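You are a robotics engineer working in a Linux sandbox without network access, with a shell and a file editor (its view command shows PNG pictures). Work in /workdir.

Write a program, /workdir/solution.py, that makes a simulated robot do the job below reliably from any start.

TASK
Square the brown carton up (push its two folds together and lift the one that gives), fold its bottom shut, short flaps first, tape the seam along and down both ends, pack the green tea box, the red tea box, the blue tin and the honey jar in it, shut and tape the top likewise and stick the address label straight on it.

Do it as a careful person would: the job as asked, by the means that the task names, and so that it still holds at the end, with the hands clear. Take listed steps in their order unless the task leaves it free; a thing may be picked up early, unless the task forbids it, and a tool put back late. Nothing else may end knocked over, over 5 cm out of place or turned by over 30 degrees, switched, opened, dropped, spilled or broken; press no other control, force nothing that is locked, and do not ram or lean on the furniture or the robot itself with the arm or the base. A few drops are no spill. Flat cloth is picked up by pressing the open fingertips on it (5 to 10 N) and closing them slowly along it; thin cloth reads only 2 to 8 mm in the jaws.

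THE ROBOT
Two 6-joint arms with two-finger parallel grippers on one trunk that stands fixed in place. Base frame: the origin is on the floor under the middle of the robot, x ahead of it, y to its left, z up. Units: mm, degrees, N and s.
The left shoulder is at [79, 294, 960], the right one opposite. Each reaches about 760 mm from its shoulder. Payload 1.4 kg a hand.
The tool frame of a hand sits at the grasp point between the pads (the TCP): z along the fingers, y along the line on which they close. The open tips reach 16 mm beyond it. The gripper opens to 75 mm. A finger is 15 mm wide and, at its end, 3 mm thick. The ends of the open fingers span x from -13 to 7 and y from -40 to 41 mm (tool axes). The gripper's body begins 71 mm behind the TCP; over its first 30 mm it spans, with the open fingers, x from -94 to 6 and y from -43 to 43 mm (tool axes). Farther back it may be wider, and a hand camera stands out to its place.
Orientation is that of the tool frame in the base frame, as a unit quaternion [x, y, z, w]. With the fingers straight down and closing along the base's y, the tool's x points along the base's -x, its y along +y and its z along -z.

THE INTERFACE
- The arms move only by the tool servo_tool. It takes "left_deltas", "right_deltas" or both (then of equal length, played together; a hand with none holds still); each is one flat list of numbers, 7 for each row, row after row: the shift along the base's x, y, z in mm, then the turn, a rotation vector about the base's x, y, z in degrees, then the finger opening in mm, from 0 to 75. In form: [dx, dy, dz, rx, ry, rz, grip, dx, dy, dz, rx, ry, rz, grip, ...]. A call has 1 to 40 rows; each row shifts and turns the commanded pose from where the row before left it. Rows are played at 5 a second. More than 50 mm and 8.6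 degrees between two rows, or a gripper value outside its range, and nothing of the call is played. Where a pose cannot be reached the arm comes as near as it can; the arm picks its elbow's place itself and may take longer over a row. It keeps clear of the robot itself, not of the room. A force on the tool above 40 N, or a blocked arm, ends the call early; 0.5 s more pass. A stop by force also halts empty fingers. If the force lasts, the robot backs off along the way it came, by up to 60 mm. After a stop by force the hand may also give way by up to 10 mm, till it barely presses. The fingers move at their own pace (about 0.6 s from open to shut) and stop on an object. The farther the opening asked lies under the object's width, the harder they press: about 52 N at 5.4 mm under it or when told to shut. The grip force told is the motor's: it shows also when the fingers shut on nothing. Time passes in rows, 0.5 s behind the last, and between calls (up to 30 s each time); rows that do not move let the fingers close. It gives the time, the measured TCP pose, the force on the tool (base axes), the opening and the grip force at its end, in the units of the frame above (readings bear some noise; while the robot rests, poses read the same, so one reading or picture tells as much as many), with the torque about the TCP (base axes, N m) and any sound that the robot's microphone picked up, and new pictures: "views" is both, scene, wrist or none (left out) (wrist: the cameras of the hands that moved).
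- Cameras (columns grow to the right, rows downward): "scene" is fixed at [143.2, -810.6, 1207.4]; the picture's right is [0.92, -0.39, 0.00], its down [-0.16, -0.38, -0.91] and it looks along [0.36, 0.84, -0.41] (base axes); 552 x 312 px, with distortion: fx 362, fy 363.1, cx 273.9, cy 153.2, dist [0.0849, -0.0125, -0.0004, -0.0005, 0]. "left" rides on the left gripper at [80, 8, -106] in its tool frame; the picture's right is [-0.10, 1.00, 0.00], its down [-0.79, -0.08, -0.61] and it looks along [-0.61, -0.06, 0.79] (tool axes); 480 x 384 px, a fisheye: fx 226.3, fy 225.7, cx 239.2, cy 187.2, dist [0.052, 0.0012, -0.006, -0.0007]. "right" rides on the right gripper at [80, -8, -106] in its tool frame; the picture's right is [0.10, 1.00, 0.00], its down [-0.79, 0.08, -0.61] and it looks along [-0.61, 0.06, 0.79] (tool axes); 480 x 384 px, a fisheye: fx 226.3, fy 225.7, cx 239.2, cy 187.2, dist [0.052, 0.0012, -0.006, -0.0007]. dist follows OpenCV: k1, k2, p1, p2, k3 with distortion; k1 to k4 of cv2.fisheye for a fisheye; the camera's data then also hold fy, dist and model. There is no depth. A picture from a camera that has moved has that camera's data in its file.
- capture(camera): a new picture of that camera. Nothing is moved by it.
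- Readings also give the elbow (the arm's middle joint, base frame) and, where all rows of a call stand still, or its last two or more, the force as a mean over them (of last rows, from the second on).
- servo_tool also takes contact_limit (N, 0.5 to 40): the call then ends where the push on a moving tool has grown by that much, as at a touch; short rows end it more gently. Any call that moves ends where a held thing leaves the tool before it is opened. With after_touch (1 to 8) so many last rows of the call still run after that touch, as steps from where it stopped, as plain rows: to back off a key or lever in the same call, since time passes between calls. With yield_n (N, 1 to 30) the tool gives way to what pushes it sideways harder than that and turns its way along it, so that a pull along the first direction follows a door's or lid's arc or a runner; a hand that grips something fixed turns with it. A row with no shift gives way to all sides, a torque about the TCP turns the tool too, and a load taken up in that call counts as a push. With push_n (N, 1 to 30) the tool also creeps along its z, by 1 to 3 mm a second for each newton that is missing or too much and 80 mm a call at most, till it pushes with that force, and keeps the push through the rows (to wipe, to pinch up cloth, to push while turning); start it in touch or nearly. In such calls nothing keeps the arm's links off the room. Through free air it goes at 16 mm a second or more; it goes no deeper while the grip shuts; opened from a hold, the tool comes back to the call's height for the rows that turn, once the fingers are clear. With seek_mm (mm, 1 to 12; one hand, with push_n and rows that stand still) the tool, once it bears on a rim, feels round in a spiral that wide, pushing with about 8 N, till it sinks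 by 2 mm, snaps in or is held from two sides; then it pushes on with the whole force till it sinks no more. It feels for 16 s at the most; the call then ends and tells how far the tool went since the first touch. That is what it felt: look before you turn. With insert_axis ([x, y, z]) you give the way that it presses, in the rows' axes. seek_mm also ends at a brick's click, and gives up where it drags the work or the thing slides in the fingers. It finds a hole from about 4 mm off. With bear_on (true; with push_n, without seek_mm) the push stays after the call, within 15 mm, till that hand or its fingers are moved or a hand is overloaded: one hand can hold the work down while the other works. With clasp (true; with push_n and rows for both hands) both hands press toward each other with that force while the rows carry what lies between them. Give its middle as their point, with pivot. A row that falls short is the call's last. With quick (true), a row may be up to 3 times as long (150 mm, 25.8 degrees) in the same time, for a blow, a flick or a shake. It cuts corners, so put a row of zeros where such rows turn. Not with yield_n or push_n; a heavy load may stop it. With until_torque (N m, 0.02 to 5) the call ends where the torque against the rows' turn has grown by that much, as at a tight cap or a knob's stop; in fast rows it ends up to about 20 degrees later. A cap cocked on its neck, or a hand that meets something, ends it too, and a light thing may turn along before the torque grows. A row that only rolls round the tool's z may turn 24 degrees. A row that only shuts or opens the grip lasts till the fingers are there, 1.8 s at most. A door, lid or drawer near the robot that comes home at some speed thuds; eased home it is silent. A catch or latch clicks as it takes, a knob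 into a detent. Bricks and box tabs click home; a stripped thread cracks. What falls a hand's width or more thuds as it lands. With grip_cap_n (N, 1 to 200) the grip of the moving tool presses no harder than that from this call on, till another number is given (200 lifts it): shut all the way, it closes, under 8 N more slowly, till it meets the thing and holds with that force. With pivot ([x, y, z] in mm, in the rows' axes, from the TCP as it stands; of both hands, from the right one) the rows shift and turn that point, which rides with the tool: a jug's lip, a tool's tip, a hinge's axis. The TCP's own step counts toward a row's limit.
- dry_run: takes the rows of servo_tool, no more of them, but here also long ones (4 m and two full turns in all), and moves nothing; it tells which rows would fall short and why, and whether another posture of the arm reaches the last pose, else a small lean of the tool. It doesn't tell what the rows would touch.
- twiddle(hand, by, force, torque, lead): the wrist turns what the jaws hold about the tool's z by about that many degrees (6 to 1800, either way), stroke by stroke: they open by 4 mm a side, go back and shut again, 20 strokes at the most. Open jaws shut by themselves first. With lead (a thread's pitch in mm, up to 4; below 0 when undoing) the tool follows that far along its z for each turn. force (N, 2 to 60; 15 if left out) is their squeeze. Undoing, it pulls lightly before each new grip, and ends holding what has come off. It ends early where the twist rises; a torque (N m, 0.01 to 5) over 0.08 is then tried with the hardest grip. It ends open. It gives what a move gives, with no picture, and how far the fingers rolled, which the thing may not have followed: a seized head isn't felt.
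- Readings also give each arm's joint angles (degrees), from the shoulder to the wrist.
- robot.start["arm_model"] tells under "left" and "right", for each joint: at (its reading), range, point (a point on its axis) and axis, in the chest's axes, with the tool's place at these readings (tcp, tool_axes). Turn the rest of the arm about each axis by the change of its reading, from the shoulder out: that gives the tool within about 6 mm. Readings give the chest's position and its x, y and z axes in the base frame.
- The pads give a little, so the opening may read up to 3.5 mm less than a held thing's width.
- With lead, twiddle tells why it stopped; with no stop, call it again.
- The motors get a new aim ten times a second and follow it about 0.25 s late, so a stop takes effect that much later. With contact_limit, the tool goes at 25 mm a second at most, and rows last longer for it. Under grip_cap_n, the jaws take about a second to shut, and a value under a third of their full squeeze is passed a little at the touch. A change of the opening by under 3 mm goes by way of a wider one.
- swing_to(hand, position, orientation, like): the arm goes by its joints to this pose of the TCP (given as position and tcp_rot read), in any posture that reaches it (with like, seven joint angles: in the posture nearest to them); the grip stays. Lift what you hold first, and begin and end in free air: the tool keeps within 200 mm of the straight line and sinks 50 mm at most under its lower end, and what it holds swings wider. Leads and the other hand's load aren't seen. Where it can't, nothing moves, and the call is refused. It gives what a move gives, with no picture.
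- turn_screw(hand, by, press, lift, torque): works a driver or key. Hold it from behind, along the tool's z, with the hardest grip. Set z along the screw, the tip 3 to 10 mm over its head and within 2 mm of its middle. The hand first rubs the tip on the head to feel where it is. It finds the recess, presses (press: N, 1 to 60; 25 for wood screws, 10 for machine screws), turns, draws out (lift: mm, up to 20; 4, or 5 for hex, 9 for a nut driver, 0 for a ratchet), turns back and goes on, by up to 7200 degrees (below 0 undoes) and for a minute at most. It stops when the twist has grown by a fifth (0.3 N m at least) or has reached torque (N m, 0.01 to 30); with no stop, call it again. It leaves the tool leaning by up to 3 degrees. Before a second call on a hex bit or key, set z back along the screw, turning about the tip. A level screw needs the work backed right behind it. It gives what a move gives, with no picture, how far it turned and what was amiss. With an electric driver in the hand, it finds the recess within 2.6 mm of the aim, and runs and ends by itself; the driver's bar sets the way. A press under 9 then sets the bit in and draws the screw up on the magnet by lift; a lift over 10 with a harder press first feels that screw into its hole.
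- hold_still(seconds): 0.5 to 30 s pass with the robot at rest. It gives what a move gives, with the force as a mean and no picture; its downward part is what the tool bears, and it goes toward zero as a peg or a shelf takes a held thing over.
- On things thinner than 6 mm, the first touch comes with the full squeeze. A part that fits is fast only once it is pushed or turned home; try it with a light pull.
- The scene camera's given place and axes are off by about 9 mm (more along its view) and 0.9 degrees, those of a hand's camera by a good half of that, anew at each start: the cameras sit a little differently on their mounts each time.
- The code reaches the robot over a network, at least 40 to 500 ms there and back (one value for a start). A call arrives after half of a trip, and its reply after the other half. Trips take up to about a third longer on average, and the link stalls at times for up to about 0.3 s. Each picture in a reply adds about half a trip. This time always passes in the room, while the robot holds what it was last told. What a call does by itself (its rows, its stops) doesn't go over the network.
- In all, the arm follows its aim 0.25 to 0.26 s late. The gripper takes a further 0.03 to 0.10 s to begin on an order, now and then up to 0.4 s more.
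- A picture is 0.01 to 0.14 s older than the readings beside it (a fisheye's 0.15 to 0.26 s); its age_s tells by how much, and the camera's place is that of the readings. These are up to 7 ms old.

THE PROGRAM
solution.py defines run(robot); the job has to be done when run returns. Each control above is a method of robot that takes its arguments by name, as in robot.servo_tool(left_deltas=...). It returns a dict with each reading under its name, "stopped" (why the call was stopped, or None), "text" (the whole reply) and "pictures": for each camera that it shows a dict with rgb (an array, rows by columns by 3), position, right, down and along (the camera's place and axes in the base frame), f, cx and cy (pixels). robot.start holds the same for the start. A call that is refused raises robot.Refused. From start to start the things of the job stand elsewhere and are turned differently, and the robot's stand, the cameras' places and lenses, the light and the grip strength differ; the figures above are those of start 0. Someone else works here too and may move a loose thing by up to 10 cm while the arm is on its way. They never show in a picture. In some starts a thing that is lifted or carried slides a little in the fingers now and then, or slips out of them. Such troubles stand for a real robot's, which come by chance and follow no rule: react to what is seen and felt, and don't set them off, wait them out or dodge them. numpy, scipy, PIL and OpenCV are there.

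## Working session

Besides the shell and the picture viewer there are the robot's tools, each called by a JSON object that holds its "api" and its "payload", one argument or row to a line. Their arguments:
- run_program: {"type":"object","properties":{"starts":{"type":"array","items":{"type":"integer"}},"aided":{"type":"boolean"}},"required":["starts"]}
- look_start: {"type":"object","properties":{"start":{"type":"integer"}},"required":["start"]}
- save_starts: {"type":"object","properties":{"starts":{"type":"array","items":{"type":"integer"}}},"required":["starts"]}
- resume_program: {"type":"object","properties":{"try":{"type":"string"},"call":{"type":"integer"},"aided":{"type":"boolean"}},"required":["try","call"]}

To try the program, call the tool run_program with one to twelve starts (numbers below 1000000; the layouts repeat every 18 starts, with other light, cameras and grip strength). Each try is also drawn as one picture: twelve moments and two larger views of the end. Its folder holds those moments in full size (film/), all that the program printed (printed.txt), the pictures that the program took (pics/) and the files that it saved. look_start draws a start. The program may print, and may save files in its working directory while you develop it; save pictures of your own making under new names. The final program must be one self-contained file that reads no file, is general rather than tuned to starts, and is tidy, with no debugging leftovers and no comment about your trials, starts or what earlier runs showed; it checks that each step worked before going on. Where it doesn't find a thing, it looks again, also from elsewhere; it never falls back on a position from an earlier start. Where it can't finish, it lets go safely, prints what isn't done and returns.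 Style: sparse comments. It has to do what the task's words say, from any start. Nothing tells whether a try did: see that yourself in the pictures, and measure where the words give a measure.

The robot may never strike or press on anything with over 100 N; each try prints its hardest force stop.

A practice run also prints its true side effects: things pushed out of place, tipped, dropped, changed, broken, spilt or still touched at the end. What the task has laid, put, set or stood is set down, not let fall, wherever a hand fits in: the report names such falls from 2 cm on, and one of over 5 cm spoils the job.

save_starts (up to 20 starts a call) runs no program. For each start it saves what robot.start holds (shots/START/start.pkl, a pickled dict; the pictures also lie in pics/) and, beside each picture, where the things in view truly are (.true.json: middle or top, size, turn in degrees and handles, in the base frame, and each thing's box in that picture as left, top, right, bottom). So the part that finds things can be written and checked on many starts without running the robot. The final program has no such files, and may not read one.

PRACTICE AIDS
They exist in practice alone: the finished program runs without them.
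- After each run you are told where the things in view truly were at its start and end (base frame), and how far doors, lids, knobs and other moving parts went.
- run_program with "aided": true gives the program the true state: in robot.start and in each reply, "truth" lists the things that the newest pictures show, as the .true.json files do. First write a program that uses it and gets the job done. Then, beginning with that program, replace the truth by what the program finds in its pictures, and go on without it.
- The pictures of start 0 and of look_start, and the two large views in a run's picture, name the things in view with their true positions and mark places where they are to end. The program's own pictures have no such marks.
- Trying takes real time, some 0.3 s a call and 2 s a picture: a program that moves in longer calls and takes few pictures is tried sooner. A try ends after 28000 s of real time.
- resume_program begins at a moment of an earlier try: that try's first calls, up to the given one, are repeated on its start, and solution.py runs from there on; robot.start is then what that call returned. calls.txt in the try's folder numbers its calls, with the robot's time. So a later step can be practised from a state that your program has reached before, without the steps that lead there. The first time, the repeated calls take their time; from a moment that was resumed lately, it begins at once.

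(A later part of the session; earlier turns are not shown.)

```bash
cd /workdir && ls . src exp && wc -l src/*.py && cat mk && cat src/kin.py src/body.py
```

```text
.:
__pycache__
cal.pkl
cal1.py
cal2.py
cal3.py
data
exp
fake.py
last
layouts.pkl
lib.py
mk
mont.py
old
pics
pv
runs
shots
solution.py
src
start0
survey.pkl
sv.py
t.py
t2.py
v

exp:
e1.py
e1_lift.py
e2.py
e3.py
f1.py
f2.py
f3.py
f4.py
g1.py
g2.py
g3.py
lib1.py
s1.py

src:
body.py
cam.py
carton.py
dev.py
find.py
kin.py
pack.py
rig.py
rig0.py
shape.py
tape.py
  109 src/body.py
  202 src/cam.py
    0 src/carton.py
  111 src/dev.py
  129 src/find.py
  117 src/kin.py
    0 src/pack.py
  200 src/rig.py
  169 src/rig0.py
  124 src/shape.py
    0 src/tape.py
 1161 total
#!/bin/bash
cd /workdir; cat src/{kin,body,shape,cam,rig,find,carton,tape,pack,dev}.py "$@" > solution.py; python3 -m py_compile solution.py; date +%T
import copy

import cv2
import numpy as np
from scipy.ndimage import gaussian_filter1d
from scipy.spatial.transform import Rotation as Rot

HANDS = ('left', 'right')
SIDE = {'left': 1.0, 'right': -1.0}
X, Y, Z = np.eye(3)


def unit(v):
    v = np.asarray(v, float)
    return v / np.linalg.norm(v)


def turn(axis, deg):
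    K = np.cross(np.eye(3), unit(axis))
    a = np.radians(deg)[..., None, None]
    return np.eye(3) + np.sin(a) * K + (1.0 - np.cos(a)) * (K @ K)


def rotvec(R):
    return Rot.from_matrix(R).as_rotvec(degrees=True)


def from_rotvec(v):
    return Rot.from_rotvec(v, degrees=True).as_matrix()


def sd(deg):
    return np.sin(np.radians(deg))


def cd(deg):
    return np.cos(np.radians(deg))


def pose(p=(0, 0, 0), R=np.eye(3)):
    T = np.zeros(np.broadcast_shapes(np.shape(p)[:-1], np.shape(R)[:-2]) + (4, 4))
    T[..., :3, :3], T[..., :3, 3], T[..., 3, 3] = R, p, 1.0
    return T


def spun(axis, deg):
    return pose(R=turn(axis, deg))


def inv(T):
    return np.linalg.inv(T)


def at(T, p):
    return np.asarray(p, float) @ T[:3, :3].T + T[:3, 3]


def heading(v):
    return np.degrees(np.arctan2(v[1], v[0]))


def axes(z, x):
    """Axes with the given z, and x as near to the given one as may be."""
    z = unit(z)
    x = unit(np.asarray(x, float) - z * np.dot(x, z))
    return np.column_stack([x, np.cross(z, x), z])


def blend(A, B, t):
    return pose(A[:3, 3] + t * (B[:3, 3] - A[:3, 3]), from_rotvec(t * rotvec(B[:3, :3] @ A[:3, :3].T)) @ A[:3, :3])


def wrap(a, period=360.0):
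    return (a + period / 2) % period - period / 2


def grid(*ranges):
    return np.stack(np.meshgrid(*ranges, indexing='ij'), -1).reshape(-1, len(ranges)).astype(float)


LOW = np.array([-148.0, -88.0, 20.0, -88.0, 2.0, -118.0])
HIGH = np.array([173.0, 118.0, 175.0, 88.0, 178.0, 118.0])
STIFFNESS = np.array([80.0, 80.0, 80.0, 10.0, 10.0, 10.0])


def chain(hand, q):
    """Tool pose, and each joint's point and axis, at the six joint angles."""
    s = SIDE[hand]
    q = np.moveaxis(np.asarray(q, float), -1, 0)
    R = turn(Z, -s * q[0])
    p1 = np.array([60.0, 300.0 * s, 960.0]) + 0.0 * R[..., 0]
    p2 = p1 + 20.0 * R[..., 0]
    p3 = p2 + 264.0 * (R @ turn(Y, q[1]))[..., 2]
    p4 = p3 + 252.2 * (R @ turn(Y, q[1] + q[2] - 13.76))[..., 2]
    R4 = R @ turn(Y, q[1] + q[2] + q[3])
    p5 = p4 + 74.0 * R4[..., 2]
    R5 = R4 @ turn(X, -s * (q[4] - 90.0))
    R6 = R5 @ turn(Z, -s * q[5])
    return (pose(p5 + R6 @ [44.0, 0.0, 166.2], R6), np.stack([p1, p2, p3, p4, p5, p5], -2),
            np.stack([-s * R[..., 2], R[..., 1], R[..., 1], R[..., 1], -s * R4[..., 0], -s * R5[..., 2]], -2))


def joints(hand, T):
    """Joint angles for a tool pose and their least margin in degrees (below 0: out of reach)."""
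    s = SIDE[hand]
    w = np.moveaxis(T[..., :3, :] @ [-44.0, 0.0, -166.2, 1.0] - [60.0, 300.0 * s, 960.0], -1, 0)
    az = heading(w)
    M = turn(Z, -az) @ T[..., :3, :3]
    pitch = wrap(heading([M[..., 2, 2], M[..., 0, 2]]) - 135.0) + 135.0
    side = np.degrees(np.arcsin(np.clip(-M[..., 1, 2], -1, 1)))
    roll = heading([M[..., 1, 1], M[..., 1, 0]])
    r, h = np.hypot(w[0], w[1]) - 20.0 - 74.0 * sd(pitch), w[2] - 74.0 * cd(pitch)
    c = (r * r + h * h - 264.0 ** 2 - 252.2 ** 2) / (2 * 264.0 * 252.2)
    bend = np.degrees(np.arccos(np.clip(c, -1, 1)))
    q2, q3 = heading([h, r]) - heading([264.0 + 252.2 * cd(bend), 252.2 * sd(bend)]), bend + 13.76
    q = np.stack([-s * az, q2, q3, pitch - q2 - q3, 90.0 - s * side, -s * roll], -1)
    return q, np.minimum(q - LOW, HIGH - q).min(-1) - 100.0 * np.maximum(0.0, c - 1.0)


TABLE = 740.0
TIP = np.array([-3.0, 0.0, 16.0])
FINGER = np.array([(2, 14.5, 1.6), (-8, 14.5, 1.6), (3, 3, 3), (-19, 3, 3), (1, -11, 4.5), (-15, -11, 4.5),
                   (-31, -11, 4.5), (0, -27, 7), (-22, -27, 7), (-43, -27, 7), (-5, -45, 12), (-32, -45, 12),
                   (-57, -45, 12), (-5, -61, 12), (-42, -62, 12), (-80, -62, 12)])
PALM = np.array([(x, y, -79, 14) for x in (-8, -44, -80) for y in (-30, 0, 30)]
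                + [(-44, 0, -112, 30), (-44, 0, -150, 32), (-44, 0, -188, 34), (-80, 0, -105, 16),
                   (0, 0, -126, 10), (25, 0, -124, 11), (52, 0, -122, 12), (82, 0, -116, 22)], float)
RADII = np.concatenate([FINGER[:, 2], FINGER[:, 2], PALM[:, 3], [42, 44, 36, 36, 40, 45, 55, 45, 45, 45, 48]])
ROOM = np.concatenate([np.tile(np.clip(0.14 * (16 - FINGER[:, 1]), 2, 12), 2), np.full(len(PALM), 14), np.full(11, 20)])
HAND = 2 * len(FINGER) + len(PALM)
UPPER = np.arange(len(RADII) - 4, len(RADII))
LENS = {h: pose([79.4, 7.9 * s, -106.1], axes([-0.61, -0.06 * s, 0.79], [-0.1 * s, 1, 0])) for h, s in SIDE.items()}
TIPS = np.array([0, 1, len(FINGER), len(FINGER) + 1])


def box(T, lo, hi):
    lo, hi = np.array(lo, float), np.array(hi, float)
    return inv(T @ pose((lo + hi) / 2)), np.abs(hi - lo) / 2


def gaps(P, boxes):
    """Distance of each point from the nearest box."""
    flat = P.reshape(-1, 3).T
    best = np.full(flat.shape[1], 1e3)
    for T, half in boxes:
        d = np.abs(T[:3, :3] @ flat + T[:3, 3:]) - half[:, None]
        best = np.minimum(best, np.sqrt((np.maximum(d, 0) ** 2).sum(0)) + np.minimum(d.max(0), 0))
    return best.reshape(P.shape[:-1])


def apart(P, Q, radii):
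    square = (P * P).sum(-1)[..., None] + (Q * Q).sum(-1)[..., None, :] - 2 * P @ np.swapaxes(Q, -1, -2)
    return (np.sqrt(np.abs(square)) - radii).min(-1)


STAND = box(np.eye(4), [-300, -420, 788], [168, 420, 860])
MAST = box(np.eye(4), [-100, -100, 0], [120, 100, 2000])
TOP = box(np.eye(4), [0, -2000, 0], [2000, 2000, TABLE])
USUAL = np.r_[0, 0.15, np.zeros(12), -1.3, 0, -0.95, 0]
DOUBT = np.r_[0.25, 0.25, 0.3, 2.3, 1.3, 2.1, 4.3, 3.5, 4.6, 0.35, 0.45, 0.3, 10.0, 2.3, 1.5, 0.13, 0.3, 0.2]


class Arm:
    """Geometry of one arm. Joint angles are as read; poses are as they truly are."""

    def __init__(self, hand):
        self.hand = hand
        self.state, self.gain = USUAL, np.array([0.975, 1.0, 1.04], np.float32)
        self.hold()

    @property
    def state(self):
        return self.errors

    @state.setter
    def state(self, errors):
        foot = pose([60.0, 300.0 * SIDE[self.hand], 900.0])
        self.errors, self.offset = errors, errors[:6]
        self.mount = pose(errors[6:9], from_rotvec(errors[9:12]))
        self.base = foot @ pose(errors[12:15], from_rotvec(errors[15:18])) @ inv(foot)

    def hold(self, balls=np.zeros((0, 4)), weight=0.0, centre=(0, 0, 0)):
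        self.held, self.weight, self.centre = np.array(balls, float), weight, centre
        self.radii = np.concatenate([RADII, self.held[:, 3]])
        self.room = np.concatenate([ROOM, np.full(len(balls), 10.0)])

    def sag(self, q):
        """What the gears give, unread, under the hand and its load."""
        return 0.1 * (self.give(q, -11.0 * Z, (-35, 0, -122)) + self.give(q, -self.weight * Z, self.centre))

    def tool(self, q):
        return self.base @ chain(self.hand, q + self.offset + self.sag(q))[0]

    def solve(self, T):
        q, margin = joints(self.hand, inv(self.base) @ T)
        q = q - self.offset
        return q, np.minimum(np.minimum(q - LOW, HIGH - q).min(-1), margin + 5.0)

    def give(self, q, force, point):
        """How far the joints must be aimed past q to put this force on a point of the tool."""
        T, P, A = chain(self.hand, q + self.offset)
        arms = (T[..., :3, :3] @ np.asarray(point, float)[..., None])[..., 0] + T[..., :3, 3]
        torque = (A * np.cross(arms[..., None, :] - P, np.asarray(force, float)[..., None, :])).sum(-1)
        return np.degrees(torque / 1000.0 / STIFFNESS)

    def balls(self, q, grip):
        T, P, A = chain(self.hand, q + self.offset)
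        fingers = [np.column_stack([FINGER[:, 0], s * (grip / 2 + FINGER[:, 2]), FINGER[:, 1]]) for s in (1, -1)]
        place = lambda p: p @ np.swapaxes(T[..., :3, :3], -1, -2) + T[..., None, :3, 3]
        _, p2, p3, p4, p5, _ = np.moveaxis(P, -2, 0)
        links = ([p5 + 65.0 * SIDE[self.hand] * A[..., 4, :]] + [p4 + t * (p3 - p4) for t in np.linspace(0, 1, 6)]
                 + [p3 + t * (p2 - p3) for t in (0.25, 0.5, 0.75, 1.0)])
        return at(self.base, np.concatenate([place(np.vstack(fingers + [PALM[:, :3]])), np.stack(links, -2),
                                             place(self.held[:, :3])], -2))

    def clearance(self, q, grip, boxes, touched=(), other=None):
        """Least gap round the arm as a share of what is wanted; the fingertips may meet the touched boxes."""
        P = self.balls(q, grip)
        gap = gaps(P, touched)
        gap[..., TIPS] = 1e3
        gap = np.minimum(gap, gaps(P, boxes))
        free = np.r_[:HAND, len(RADII):len(self.radii)]
        gap[..., free] = np.minimum(gap[..., free], apart(P[..., free, :], P[..., UPPER, :], RADII[UPPER] + 6.0))
        if other is not None:
            gap = np.minimum(gap, apart(P, *other) - 10.0)
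        return ((gap - self.radii) / self.room).min(-1)
```

```bash
cd /workdir && cat src/shape.py src/cam.py
```

```text
TEAL, CARD, GREEN, RED, GOLD, BLUE, WHITE, DARK, TAPE = range(9)


class Prism:
    """A convex prism along its own z; colour is that of its ends, or None where they are not looked for."""

    def __init__(self, outline, low, high, colour):
        p = np.array(outline, float)
        along = np.roll(p, -1, 0) - p
        size = np.linalg.norm(along, axis=1)
        out = np.column_stack([along[:, 1], -along[:, 0], 0 * size]) / size[:, None]
        self.low, self.high, self.colour = low, high, colour
        self.corners = np.vstack([np.column_stack([p, z + 0 * size]) for z in (low, high)])
        self.normals = np.vstack([out, -Z, Z])
        self.levels = (self.corners @ self.normals.T).max(0)
        spots = [(k, (i + 0.5) / n) for k, n in enumerate(np.ceil(size / 14.0).astype(int)) for i in range(n)]
        self.rim = np.array([(*(p[k] + t * along[k]), 0.0) for k, t in spots])
        self.out = out[[k for k, _ in spots]]

    def cast(self, origin, rays):
        """Distance along each ray to the prism."""
        slope = rays @ self.normals.T
        slope[np.abs(slope) < 1e-9] = 1e-9
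        t = (self.levels - self.normals @ origin) / slope
        near, far = np.where(slope < 0, t, -np.inf).max(-1), np.where(slope > 0, t, np.inf).min(-1)
        return np.where((near < far) & (near > 0), near, np.inf)


def slab(lo, hi, colour=None):
    return Prism([(lo[0], lo[1]), (hi[0], lo[1]), (hi[0], hi[1]), (lo[0], hi[1])], lo[2], hi[2], colour)


def drum(centre, radius, low, high, colour=None):
    a = np.arange(0, 360, 20)
    return Prism(centre + radius / cd(10) * np.column_stack([cd(a), sd(a)]), low, high, colour)


GOODS = ('green tea box', 'red tea box', 'blue tin', 'honey jar')
SHAPES = {
    'green tea box': [slab((-42.5, -26, 0), (42.5, 26, 40), GREEN)],
    'red tea box': [slab((-42.5, -26, 0), (42.5, 26, 40), RED)],
    'blue tin': [drum((0, 0), 28.5, 0, 39.5, GOLD)],
    'honey jar': [drum((0, 0), 23, 0, 30), drum((0, 0), 21.5, 30, 40.5, GOLD)],
    'label feeder': [slab((-60, -49, 0), (60, 59.5, 73.5), DARK), slab((-38.5, -83.3, 74.5), (38.5, 32, 75), WHITE)],
    'label': [slab((-57, -38, -0.5), (57, 38, 0), WHITE)],
    'tape gun': [slab((-153, -27.5, 11), (-23, -7.5, 45), RED), drum((36, 8), 54, 0, 53, TAPE),
                 drum((36, 8), 36.5, 53, 54, RED), drum((141.5, -50.5), 12, 0, 54, DARK), slab((85, -45, 0), (138, 0, 5))],
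    'leaflet': [slab((-210, 0, -2), (210, 322, 0), WHITE)],
}


class Thing:
    """Something on the table; its state is x, y, z and heading."""

    def __init__(self, name, state):
        self.name, self.state = name, np.array(state, float)

    def changed(self, state):
        twin = copy.copy(self)
        twin.state = np.array(state, float)
        return twin

    @property
    def T(self):
        return pose(self.state[:3], turn(Z, self.state[3]))

    def parts(self):
        T = self.T @ spun(X, 54.5) if self.name == 'leaflet' else self.T
        return [(T, prism) for prism in SHAPES[self.name]]

    def boxes(self):
        return [box(T, prism.corners.min(0), prism.corners.max(0)) for T, prism in self.parts()]


LENGTH, WIDTH, HEIGHT, BOARD, FLAP = 220.0, 150.0, 101.5, 3.5, 75.8
RIGHT, BACK, LEFT, FRONT = range(4)
SKEW, NEAR, FAR = 4, slice(5, 9), slice(9, 13)
CREASES = [HEIGHT / 2 - BOARD, HEIGHT / 2] * 2
WALLS = [slab((-n / 2 - 1, -c, -BOARD / 2), (n / 2 + 1, c, BOARD / 2), CARD) for n, c in zip([WIDTH, LENGTH] * 2, CREASES)]
FLAPS = [slab((2.8 - n / 2, 0, -BOARD / 2), (n / 2 - 2.8, FLAP, BOARD / 2), CARD) for n in [WIDTH, LENGTH] * 4]


class Carton(Thing):
    """T lies in the middle, with x along the length and z toward the end being worked on; roll turns it about x.

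    The state goes on with the angle between the walls and those of the four near and the four far flaps.
    """

    def __init__(self, x, y, yaw):
        super().__init__('carton', [x, y, TABLE + 6.2, yaw, 2.1] + [0.0] * 8)
        self.roll = 90.0

    @property
    def T(self):
        return super().T @ spun(X, self.roll)

    def wall(self, k):
        skew = self.state[SKEW]
        side = pose(WIDTH / 2 * turn(Z, skew)[:, 0]) if k % 2 else pose(LENGTH / 2 * X, turn(Z, skew - 180.0))
        return spun(Z, 180.0 * (k // 2)) @ side @ pose(BOARD / 2 * Y)

    def hinge(self, k, angle=None):
        """Frame of flap k in the carton: x along its crease, y out of the carton, z toward its edge."""
        angle = self.state[5 + k] if angle is None else angle
        return self.wall(k % 4) @ spun(Y, 180.0 * (k // 4)) @ pose(CREASES[k % 4] * Z, turn(X, angle))

    def parts(self):
        frames = np.array([self.hinge(k) for k in range(8)] + [self.wall(k) for k in range(4)])
        return list(zip(self.T @ frames @ spun(X, 90.0), FLAPS + WALLS))

    def folded(self, angles):
        state = self.state.copy()
        for k, angle in angles.items():
            state[5 + k] = angle
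        return self.changed(state)

    def placed(self, x, y, yaw, roll):
        """The same carton resting on the table elsewhere."""
        twin = self.changed([x, y, 0.0, yaw, *self.state[SKEW:]])
        twin.roll = roll
        twin.state[2] = TABLE - min(at(T, prism.corners)[:, 2].min() for T, prism in twin.parts())
        return twin


CARD_RGB = np.array([160.0, 127.0, 89.0])
COLOURS = {  # hue, its half range, least and most saturation, least and most brightness
    TEAL: (180, 60, 0.025, 0.3, 45, 210),
    CARD: (-57, 13, 0.27, 0.56, 28, 300),
    GREEN: (-135, 27, 0.13, 2.0, 20, 300),
    RED: (-8, 22, 0.22, 2.0, 30, 300),
    GOLD: (-84, 19, 0.2, 2.0, 85, 300),
    BLUE: (125, 28, 0.17, 2.0, 12, 150),
    WHITE: (0, 999, -1.0, 0.17, 165, 300),
    DARK: (0, 999, -1.0, 0.12, 1, 88),
    TAPE: (-63, 14, 0.55, 2.0, 35, 300),
}


def likeness(rgb, colour):
    hue, half, pale, deep, dim, bright = COLOURS[colour]
    r, g, b = np.moveaxis(np.log(rgb + 10.0), -1, 0)
    tint, depth, light = heading([r - g, b - g]), np.hypot(r - g, b - g), np.log(rgb.max(-1) + 1.0)
    inside = np.min([(half - np.abs(wrap(tint - hue))) / 8.0, (depth - pale) / 0.05, (deep - depth) / 0.05,
                     (light - np.log(dim)) / 0.25, (np.log(bright) - light) / 0.25], 0)
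    glare = 0.6 * (rgb.min(-1) > 190) * (colour in (GREEN, RED, GOLD))
    return np.maximum(np.clip(0.5 + inside, 0, 1), glare).astype(np.float32)


def sample(image, px):
    flat = px.reshape(-1, px.shape[-2], 2).astype(np.float32)
    found = [cv2.remap(image, flat[k:k + 30000], None, cv2.INTER_LINEAR) for k in range(0, len(flat), 30000)]
    return np.concatenate(found).reshape(px.shape[:-1] + image.shape[2:])


class View:
    """A picture from a hand's fisheye; clear marks where it shows something other than the robot."""

    def __init__(self, pic, arm, q, balls, radii):
        self.arm, self.q = arm, q
        self.raw = cv2.GaussianBlur(np.asarray(pic['rgb'], np.float32), (0, 0), 0.6)
        self.f = np.array([pic['f'], pic['fy']], float)
        self.c = np.array([pic['cx'], pic['cy']], float)
        self.k = np.r_[pic['dist'][::-1], 1.0]
        R = Rot.from_matrix(np.column_stack([pic['right'], pic['down'], pic['along']])).as_matrix()
        self.lens = inv(chain(arm.hand, q)[0]) @ pose(pic['position'], R)
        self.T = self.place()
        rows, columns = self.raw.shape[:2]
        px = np.stack(np.meshgrid(np.arange(1.5, columns, 4), np.arange(1.5, rows, 4)), -1)
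        way = balls - self.T[:3, 3]
        far = np.linalg.norm(way, axis=1)
        seen = far > radii + 45.0
        hidden = (self.rays(px) @ way[seen].T > np.sqrt(far[seen] ** 2 - (radii[seen] + 7.0) ** 2)).any(-1)
        clear = ~hidden & (np.linalg.norm(px - self.c, axis=-1) < 1.08 * self.f[0]) & (px[..., 1] < 0.72 * rows)
        clear = cv2.erode(clear.astype(np.float32), None, borderValue=0)
        self.clear = cv2.resize(clear, (columns, rows), interpolation=cv2.INTER_NEAREST)

    def place(self):
        return self.arm.tool(self.q) @ self.lens @ self.arm.mount

    @property
    def rgb(self):
        return self.raw * self.arm.gain

    def project(self, P):
        p = at(inv(self.T), P)
        r = np.hypot(p[..., 0], p[..., 1]) + 1e-9
        a = np.minimum(np.arctan2(r, p[..., 2]), 1.6)
        return p[..., :2] * (a * np.polyval(self.k, a * a) / r)[..., None] * self.f + self.c

    def rays(self, px):
        d = (px - self.c) / self.f
        a = bent = np.linalg.norm(d, axis=-1, keepdims=True) + 1e-9
        for _ in range(6):
            a = bent / np.polyval(self.k, a * a)
        return np.concatenate([d / bent * np.sin(a), np.cos(a)], -1) @ self.T[:3, :3].T

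    def rims(self, parts, others, inset):
        """Unhidden points on the rims of the faces turned to the camera, with the directions out of and along
        the rim, their parts and colours, and whether the same colour lies behind them."""
        eye, found = self.T[:3, 3], [np.zeros((0, 11))]
        for k, (T, prism) in enumerate(parts):
            facing = unit(at(inv(T), eye) - prism.corners.mean(0))[2]
            if prism.colour is not None and abs(facing) > 0.2:
                P = at(T, prism.rim + Z * (prism.high if facing > 0 else prism.low))
                out = prism.out @ T[:3, :3].T
                found.append(np.column_stack([P, out, np.cross(T[:3, 2], out), np.full((len(P), 2), (k, prism.colour))]))
        P, out, along, tags = np.split(np.vstack(found), [3, 6, 9], 1)
        part, colour = tags.T.astype(int)
        rays = P + np.array([0.0, -inset, inset])[:, None, None] * out - eye
        far = np.linalg.norm(rays, axis=-1)
        depth = np.array([prism.cast(at(inv(T), eye), rays / far[..., None] @ T[:3, :3]) for T, prism in [*parts, *others]])
        met = np.array([prism.colour for _, prism in [*parts, *others]])[depth.argmin(0)]
        behind, own = depth.min(0) - far, depth.argmin(0) == part
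        alike = np.isfinite(behind[2]) & (met[2] == colour) & ~own[2]
        keep = (behind[0] > -1.5) & own[1] & (behind[2] > np.where(alike, 8.0, -12.0))
        return [a[keep] for a in (P, out, along, part, colour, alike)]

    def edges(self, parts, others, reach):
        """For rim points of the parts, the edge that the picture shows within reach pixels."""
        rims = self.rims(parts, others, 3.0)
        shown = sample(self.clear, self.project(rims[0])) > 0.9 if len(rims[0]) else []
        P, out, along, part, colour, alike = [a[shown] for a in rims]
        px = self.project(P)
        normal = (self.project(P + along) - px)[:, ::-1] * [1, -1]
        normal *= np.sign(((self.project(P + out) - px) * normal).sum(1))[:, None] / (np.hypot(*normal.T)[:, None] + 1e-9)
        if not len(P):
            return P, px, normal, part, np.zeros(0, bool)
        s = np.arange(-reach - 4.0, reach + 4.1, 0.5)
        rgb = sample(self.rgb, px[:, None] + s[:, None] * normal[:, None])
        slope = gaussian_filter1d(rgb, 1.6, axis=1, order=1)
        slope = np.linalg.norm(slope - 0.6 * slope.mean(-1, keepdims=True), axis=-1)
        like = np.zeros(slope.shape)
        for c in np.unique(colour):
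            like[colour == c] = gaussian_filter1d(likeness(rgb[colour == c], c), 2.0, axis=1)
        score = np.sqrt(slope) * np.roll(like, 5, 1) * (1.0 - np.where(alike, 0.2, 0.8)[:, None] * np.roll(like, -6, 1))
        score *= (slope >= np.roll(slope, 1, 1)) & (slope > np.roll(slope, -1, 1)) & (np.abs(s) <= reach)
        i, k = np.arange(len(P)), (score * (1.0 - 0.5 * (s / reach) ** 2)).argmax(1).clip(1, len(s) - 2)
        a, b, c = slope[i, k - 1], slope[i, k], slope[i, k + 1]
        off = s[k] + 0.25 * np.clip((a - c) / (a - 2 * b + c - 1e-6), -1, 1)
        return P, px + off[:, None] * normal, normal, part, (score[i, k] > 0.6) & (b > 1.8)


def motions(frames, count, step=0.05):
    """How frames move in the base frame with each of count numbers."""
    back = inv(frames(np.zeros(count)))
    return np.array([(frames(step * e) @ back - np.eye(4))[..., :3, :] / step for e in np.eye(count)])


def fit(views, things, spreads, others=(), reaches=(12, 7, 4, 2.5), arms=()):
    """Lays the things' edges on those in the pictures, trimming the named arms too.

    Returns for each thing the share and the number of its rim points in sight that then lie on an edge.
    """
    owners = [*things, *arms]
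    spreads = [np.array(s, float) for s in spreads] + [DOUBT] * len(arms)
    free = [np.flatnonzero(s) for s in spreads]
    ends = np.cumsum([0] + [len(f) for f in free])
    means = [t.state.copy() for t in things] + [USUAL] * len(arms)
    x = np.concatenate([((o.state - m)[f] / s[f]) for o, m, s, f in zip(owners, means, spreads, free)])
    hiding = [part for thing in others for part in thing.parts()]

    def nudged(n, d=0.0):
        state = means[n].copy()
        state[free[n]] += (x[ends[n]:ends[n + 1]] + d) * spreads[n][free[n]]
        owners[n].state = state
        return owners[n]

    for reach in reaches:
        moves = [motions(lambda d: np.array([T for T, _ in nudged(n, d).parts()]), len(free[n]), 0.01) for n in range(len(things))]
        lists = [nudged(n).parts() for n in range(len(things))]
        first = np.cumsum([0] + [len(parts) for parts in lists])
        rows, misses, whose, good = [], [], [], []
        for view in views:
            P, found, normal, part, ok = view.edges(sum(lists, []), hiding, reach)
            px = view.project(P)
            slope = ((view.project(P + np.eye(3)[:, None]) - px) * normal).sum(-1).T
            P = np.column_stack([P, np.ones(len(P))])
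            J, owner = np.zeros((len(P), len(x))), np.searchsorted(first, part, 'right') - 1
            for n, move in enumerate(moves):
                m = owner == n
                J[m, ends[n]:ends[n + 1]] = np.einsum('pa,jpab,pb->pj', slope[m], move[:, part[m] - first[n]], P[m])
            if view.arm in arms:
                n = owners.index(view.arm)
                move = motions(lambda d: nudged(n, d) and view.place(), len(free[n]), 0.01)
                J[:, ends[n]:ends[n + 1]] = -np.einsum('pa,jab,pb->pj', slope, move, P)
                nudged(n)
            rows.append(J), misses.append(((px - found) * normal).sum(1)), whose.append(owner), good.append(ok)
        J, miss, whose, good = map(np.concatenate, (rows, misses, whose, good))
        step = np.zeros(len(x))
        for scale in np.geomspace(reach, 0.25 * reach, 6):
            weight = good / (1.0 + ((miss + J @ step) / scale) ** 2) / (1.0 + 0.25 * reach) ** 2
            step = -np.linalg.solve((J.T * weight) @ J + np.eye(len(x)), (J.T * weight) @ miss + x)
        x += step
        for n in range(len(owners)):
            nudged(n)
        for view in views:
            view.T = view.place()
    close = good & (np.abs(miss + J @ step) < 1.6)
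    fit.last = (J, miss + J @ step, good, x, np.concatenate([np.full(len(r), k) for k, r in enumerate(rows)]), whose)
    return [(close[whose == n].sum() / ((whose == n).sum() + 3.0), close[whose == n].sum()) for n in range(len(things))]


def search(views, thing, xs, ys, turns, inset, taken):
    """Shifts and turns the thing to where its colours best fill its outline, and tells how well they do."""
    shifts = grid(xs, ys, [0.0], turns)
    centre, parts = thing.state[:3], thing.parts()
    R = turn(Z, shifts[:, 3])
    total, count = np.zeros(len(shifts)), np.zeros(len(shifts))
    for view in views:
        P, out, _, _, colour, alike = view.rims(parts, (), inset)
        P, out, colour = [a[~alike][::1 + (~alike).sum() // 50] for a in (P, out, colour)]
        for c in np.unique(colour):
            probes = np.vstack([P[colour == c] + s * inset * out[colour == c] for s in (-1, 1)]) - centre
            image = np.dstack([cv2.GaussianBlur(likeness(view.rgb, c), (0, 0), 1.5), view.clear])
            seen = sample(image, view.project(probes @ np.swapaxes(R, 1, 2) + (centre + shifts[:, :3])[:, None]))
            inner, outer = np.split(seen, 2, 1)
            weight = inner[..., 1] * outer[..., 1] / len(P)
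            total += (weight * inner[..., 0] * (1.0 - 0.8 * outer[..., 0])).sum(1)
            count += weight.sum(1)
    score = total / (count + 0.25 + 0.05 * len(views))
    for spot in taken:
        score *= np.linalg.norm(centre[:2] + shifts[:, :2] - spot, axis=1) > 40.0
    thing.state = thing.state + np.pad(shifts[score.argmax()], (0, len(thing.state) - 4))
    return score.max()
```

```bash
cd /workdir && cat src/rig.py
```

```text
class Failed(Exception):
    pass


FRICTION = np.array([0.13, 0.35, 0.25, 0.2, 0.2, 0.25])
ATTITUDES = np.array([turn(Z, az) @ turn(Y, 180.0 - lean) @ turn(Z, roll)
                      for lean in range(0, 91, 10)
                      for az in np.linspace(0, 360, max(1, int(34 * sd(lean))), endpoint=False)
                      for roll in range(0, 360, 20)])
POINTING = pose(R=ATTITUDES) @ pose(-TIP)


def other(hand):
    return HANDS[hand == 'left']


def short(value, wanted):
    return np.maximum(0.0, 1.0 - value / wanted)


class Stance:
    """How a hand is held in a work frame. Called, it gives the joint angles that put a force on the frame's origin."""

    def __init__(self, rig, hand, cost, G, spin=np.zeros(3)):
        self.rig, self.hand, self.cost, self.G, self.spin = rig, hand, cost, G, spin

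    def __call__(self, frame, force=(0, 0, 0), share=0.5, back=0.0):
        G = pose(R=from_rotvec((np.clip(share, 0, 1) - 0.5) * self.spin)) @ self.G @ pose(-back * Z)
        return self.rig.reach(self.hand, frame @ G, force, inv(G)[:3, 3])

    def shapes(self, marks):
        return [self.rig.shape(self.hand, self(T, share=t)) for t, (T, _, _) in zip(np.linspace(0, 1, len(marks)), marks)]


class Rig:
    """Moves both arms along joint paths."""

    def __init__(self, robot):
        self.robot = robot
        self.arm = {h: Arm(h) for h in HANDS}
        self.take(robot.start)
        self.sent = dict(self.q)
        self.aim = dict(self.q)
        self.bias = {h: np.zeros(6) for h in HANDS}
        self.drag = {h: np.zeros(6) for h in HANDS}
        self.grip = {h: 75.0 for h in HANDS}
        self.dice = np.random.default_rng(0)

    def take(self, reply):
        self.now = reply
        self.q = {h: np.delete(reply[h + '_joint angles'], 2) for h in HANDS}

    def tool(self, h):
        return self.arm[h].tool(self.q[h])

    def shape(self, h, q=None):
        return self.arm[h].balls(self.q[h] if q is None else q, self.grip[h]), self.arm[h].radii

    def reach(self, h, T, force=(0, 0, 0), point=(0, 0, 0)):
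        q, margin = self.arm[h].solve(T)
        if margin < -1.5:
            raise Failed(f'the {h} arm cannot reach {T[:3, 3].round()}')
        return q + self.arm[h].give(q, force, point) - self.arm[h].sag(q)

    def move(self, step=20.0, grip=None, rest=0, **options):
        """Takes each named hand through its joint angles or poses; with both, they pass their points together."""
        paths = {h: options.pop(h) for h in HANDS if h in options}
        paths = {h: [self.aim[h]] + [p if np.ndim(p) == 1 else self.reach(h, p)
                                     for p in (path if isinstance(path, list) else [path])] for h, path in paths.items()}
        for h in paths:
            self.grip[h] = float(self.grip[h] if grip is None else grip.get(h, self.grip[h]) if isinstance(grip, dict) else grip)
        rows = []
        for k in range(1, max(map(len, paths.values()))):
            legs = {h: (p[min(k - 1, len(p) - 1)], p[min(k, len(p) - 1)]) for h, p in paths.items()}
            count = 1
            for h, (a, b) in legs.items():
                T = chain(h, np.linspace(a, b, 9))[0]
                way = np.linalg.norm(np.diff(T[:, :3, 3], axis=0), axis=1).max() / step
                spin = np.linalg.norm(rotvec(T[1:, :3, :3] @ np.swapaxes(T[:-1, :3, :3], 1, 2)), axis=1).max() / 6.5
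                count = max(count, int(np.ceil(8 * max(way, spin))), int(np.ceil(np.abs(b - a).max() / 8)))
            rows += [{h: a + (b - a) * (i + 1) / count for h, (a, b) in legs.items()} for i in range(count)]
        rows += rows[-1:] * rest
        views = options.pop('views', 'none')
        for k in range(0, len(rows), 40):
            self.play(rows[k:k + 40], dict(options, views=views if k + 40 >= len(rows) else 'none'))

    def play(self, rows, options):
        for h in rows[0]:
            arm, deltas = self.arm[h], []
            for row in rows:
                self.drag[h] = np.clip(self.drag[h] + 2.0 * (row[h] - self.aim[h]), -FRICTION, FRICTION)
                q = row[h] + self.bias[h] + self.drag[h] + arm.give(row[h], arm.weight * Z, arm.centre)
                q = np.clip(q, LOW, HIGH)
                A, B = chain(h, self.sent[h])[0], chain(h, q)[0]
                deltas += [*(B[:3, 3] - A[:3, 3]), *rotvec(B[:3, :3] @ A[:3, :3].T), self.grip[h]]
                self.aim[h], self.sent[h] = row[h], q
            options[h + '_deltas'] = [float(d) for d in deltas]
        self.take(self.robot.servo_tool(**options))
        if self.now['stopped'] or 'out of reach' in self.now['text']:
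            for h in rows[0]:
                self.aim[h] = self.sent[h] = self.q[h]
            raise Failed('a move was cut short')

    def settle(self, rounds=2, **goals):
        """Trims the aim in free air until the hands are where they should be."""
        goals = {h: g if np.ndim(g) == 1 else self.reach(h, g) for h, g in goals.items()}
        if any(np.abs(q - self.aim[h]).max() > 1e-6 for h, q in goals.items()):
            self.move(step=12.0, **goals)
        for _ in range(rounds):
            off = {h: q for h, q in goals.items()
                   if np.linalg.norm((self.arm[h].tool(q) - self.tool(h))[:3, 3]) > 1.2}
            for h, q in off.items():
                self.bias[h] = np.clip(self.bias[h] + q - self.q[h], -2.5, 2.5)
            if off:
                self.move(**off)

    def route(self, h, goal, boxes, grip):
        arm, start, rest = self.arm[h], self.aim[h], self.shape(other(h))
        ends = arm.clearance(np.array([start, goal]), grip, boxes, other=rest)
        weights = np.array([1.0, 1.0, 0.8, 0.5, 0.4, 0.2])

        def fault(nodes, spacing):
            along = np.concatenate([[0], np.cumsum(np.linalg.norm(np.diff(nodes, axis=0) * weights, axis=1) + 1e-6)])
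            s = np.linspace(0, along[-1], int(along[-1] / spacing) + 3)
            q = np.column_stack([np.interp(s, along, column) for column in nodes.T])
            wanted = np.minimum(1.5, np.minimum(ends[0] + 0.08 * s, ends[1] + 0.08 * (along[-1] - s)) - 0.2)
            return max(0.0, (wanted - arm.clearance(q, grip, boxes, other=rest)).max()), along[-1]

        best = np.linspace(start, goal, 4)
        bad, length = fault(best, 1.2)
        for k in range(900 * (bad > 0)):
            nodes = best.copy() if k % 4 else np.linspace(start, goal, 4)
            noise = self.dice.normal(size=(2, 6)) * self.dice.integers(0, 2, (2, 1)) + self.dice.normal(size=6) * (k % 3 == 0)
            nodes[1:3] = np.clip(nodes[1:3] + noise * self.dice.choice([2.0, 5.0, 12.0]) / np.sqrt(weights), LOW + 3, HIGH - 3)
            rough = fault(nodes, 8.0)
            if 200 * rough[0] + rough[1] < 200 * bad + length:
                fine = fault(nodes, 1.2)
                if 200 * fine[0] + fine[1] < 200 * bad + length:
                    best, (bad, length) = nodes, fine
            if bad == 0 and k > 60:
                break
        if bad > 0.9:
            raise Failed(f'the {h} arm finds no free way')
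        return list(best[1:])

    def travel(self, h, goal, boxes, grip=None, **options):
        goal = goal if np.ndim(goal) == 1 else self.reach(h, goal)
        grip = self.grip[h] if grip is None else grip
        self.move(**{h: self.route(h, goal, boxes, grip)}, **{'step': 32.0, **options}, grip=grip)

    def stance(self, h, marks, grip, boxes, choices=POINTING, liking=lambda R: 0.0, rivals=None, swing=False):
        """The best of the choices (tool poses in a work frame) for passing marks of (frame, force, touched boxes).

        With swing, the tool may be turned about the frame's origin, and go on turning on the way.
        """
        arm = self.arm[h]

        def costs(G, spin, keep):
            cost = liking(G[:, :3, :3]) + (np.linalg.norm(spin, axis=1) / 120.0) ** 2
            solved, strain, point = [], [], inv(G)[:, :3, 3]
            for t, (T, force, _) in zip(np.linspace(-0.5, 0.5, len(marks)), marks):
                q, margin = arm.solve(T @ pose(R=from_rotvec(t * spin)) @ G)
                aimed = q + arm.give(q, force, point) if np.any(force) and len(G) < 1000 else q
                margin = np.minimum(margin, np.minimum(aimed - LOW, HIGH - aimed).min(-1) + 2)
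                strain.append(3.0 * short(margin, 9.0) ** 2 + 0.2 * short(margin, 30.0))
                solved.append((q, aimed))
            cost += np.max(strain, 0) + 20.0 * np.any(np.abs(np.diff([q for q, _ in solved], axis=0)) > 70, axis=(0, 2))
            order = np.argsort(cost)[:keep]
            room = np.full(len(order), 9.0)
            for k in np.roll(np.arange(len(marks)), 1):
                (q, aimed), rival = solved[k], rivals and rivals[min(k, len(rivals) - 1)]
                room = np.minimum(room, arm.clearance(q[order], grip, boxes, marks[k][2], rival))
                if aimed is not q:
                    room = np.minimum(room, arm.clearance(aimed[order], grip, [STAND], other=rival))
                total = cost[order] + 3.0 * short(room, 1.0) ** 2 + 0.2 * short(room, 2.0)
                alive = np.argsort(total)[:max(40, len(order) // 3)]
                order, room, total = order[alive], room[alive], total[alive]
            return total[:8], G[order[:8]], spin[order[:8]]

        cost, G, spin = costs(choices, np.zeros((len(choices), 3)), 1200)
        for spread in (8.0, 6.0, 5.0, 4.0, 2.0) * swing:
            noise = self.dice.normal(size=(2, 15 * len(G), 3)) * spread
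            noise[:, :len(G)] = 0
            cost, G, spin = costs(pose(R=from_rotvec(noise[0])) @ np.tile(G, (15, 1, 1)), np.tile(spin, (15, 1)) + 2 * noise[1], 120)
        return Stance(self, h, cost[0], G[0], spin[0])

    def vantage(self, h, target, boxes, distance=280.0, towards=Z):
        """Joint angles from which the hand's camera has the target in the clear part of its picture."""
        arm = self.arm[h]
        sights = pose(target, ATTITUDES[ATTITUDES[:, 2, 2] < -0.4])
        spans = np.array([0.7, 0.85, 1.0, 1.2])
        eyes = np.concatenate([sights @ pose(-distance * span * Z) for span in spans])
        q, margin = arm.solve(eyes @ spun(X, -24.0) @ inv(LENS[h]))
        cost = (4.0 * (1.0 + eyes[:, :3, 2] @ unit(towards)) + np.repeat(np.abs(spans - 1.0), len(sights))
                + 5.0 * short(margin, 6.0) + np.abs(q - self.aim[h]).max(1) / 250.0)
        order = np.argsort(cost)[:1500]
        room = arm.clearance(q[order], self.grip[h], boxes, other=self.shape(other(h)))
        return q[order[np.argmin(cost[order] + 8.0 * short(room, 2.0))]]
```

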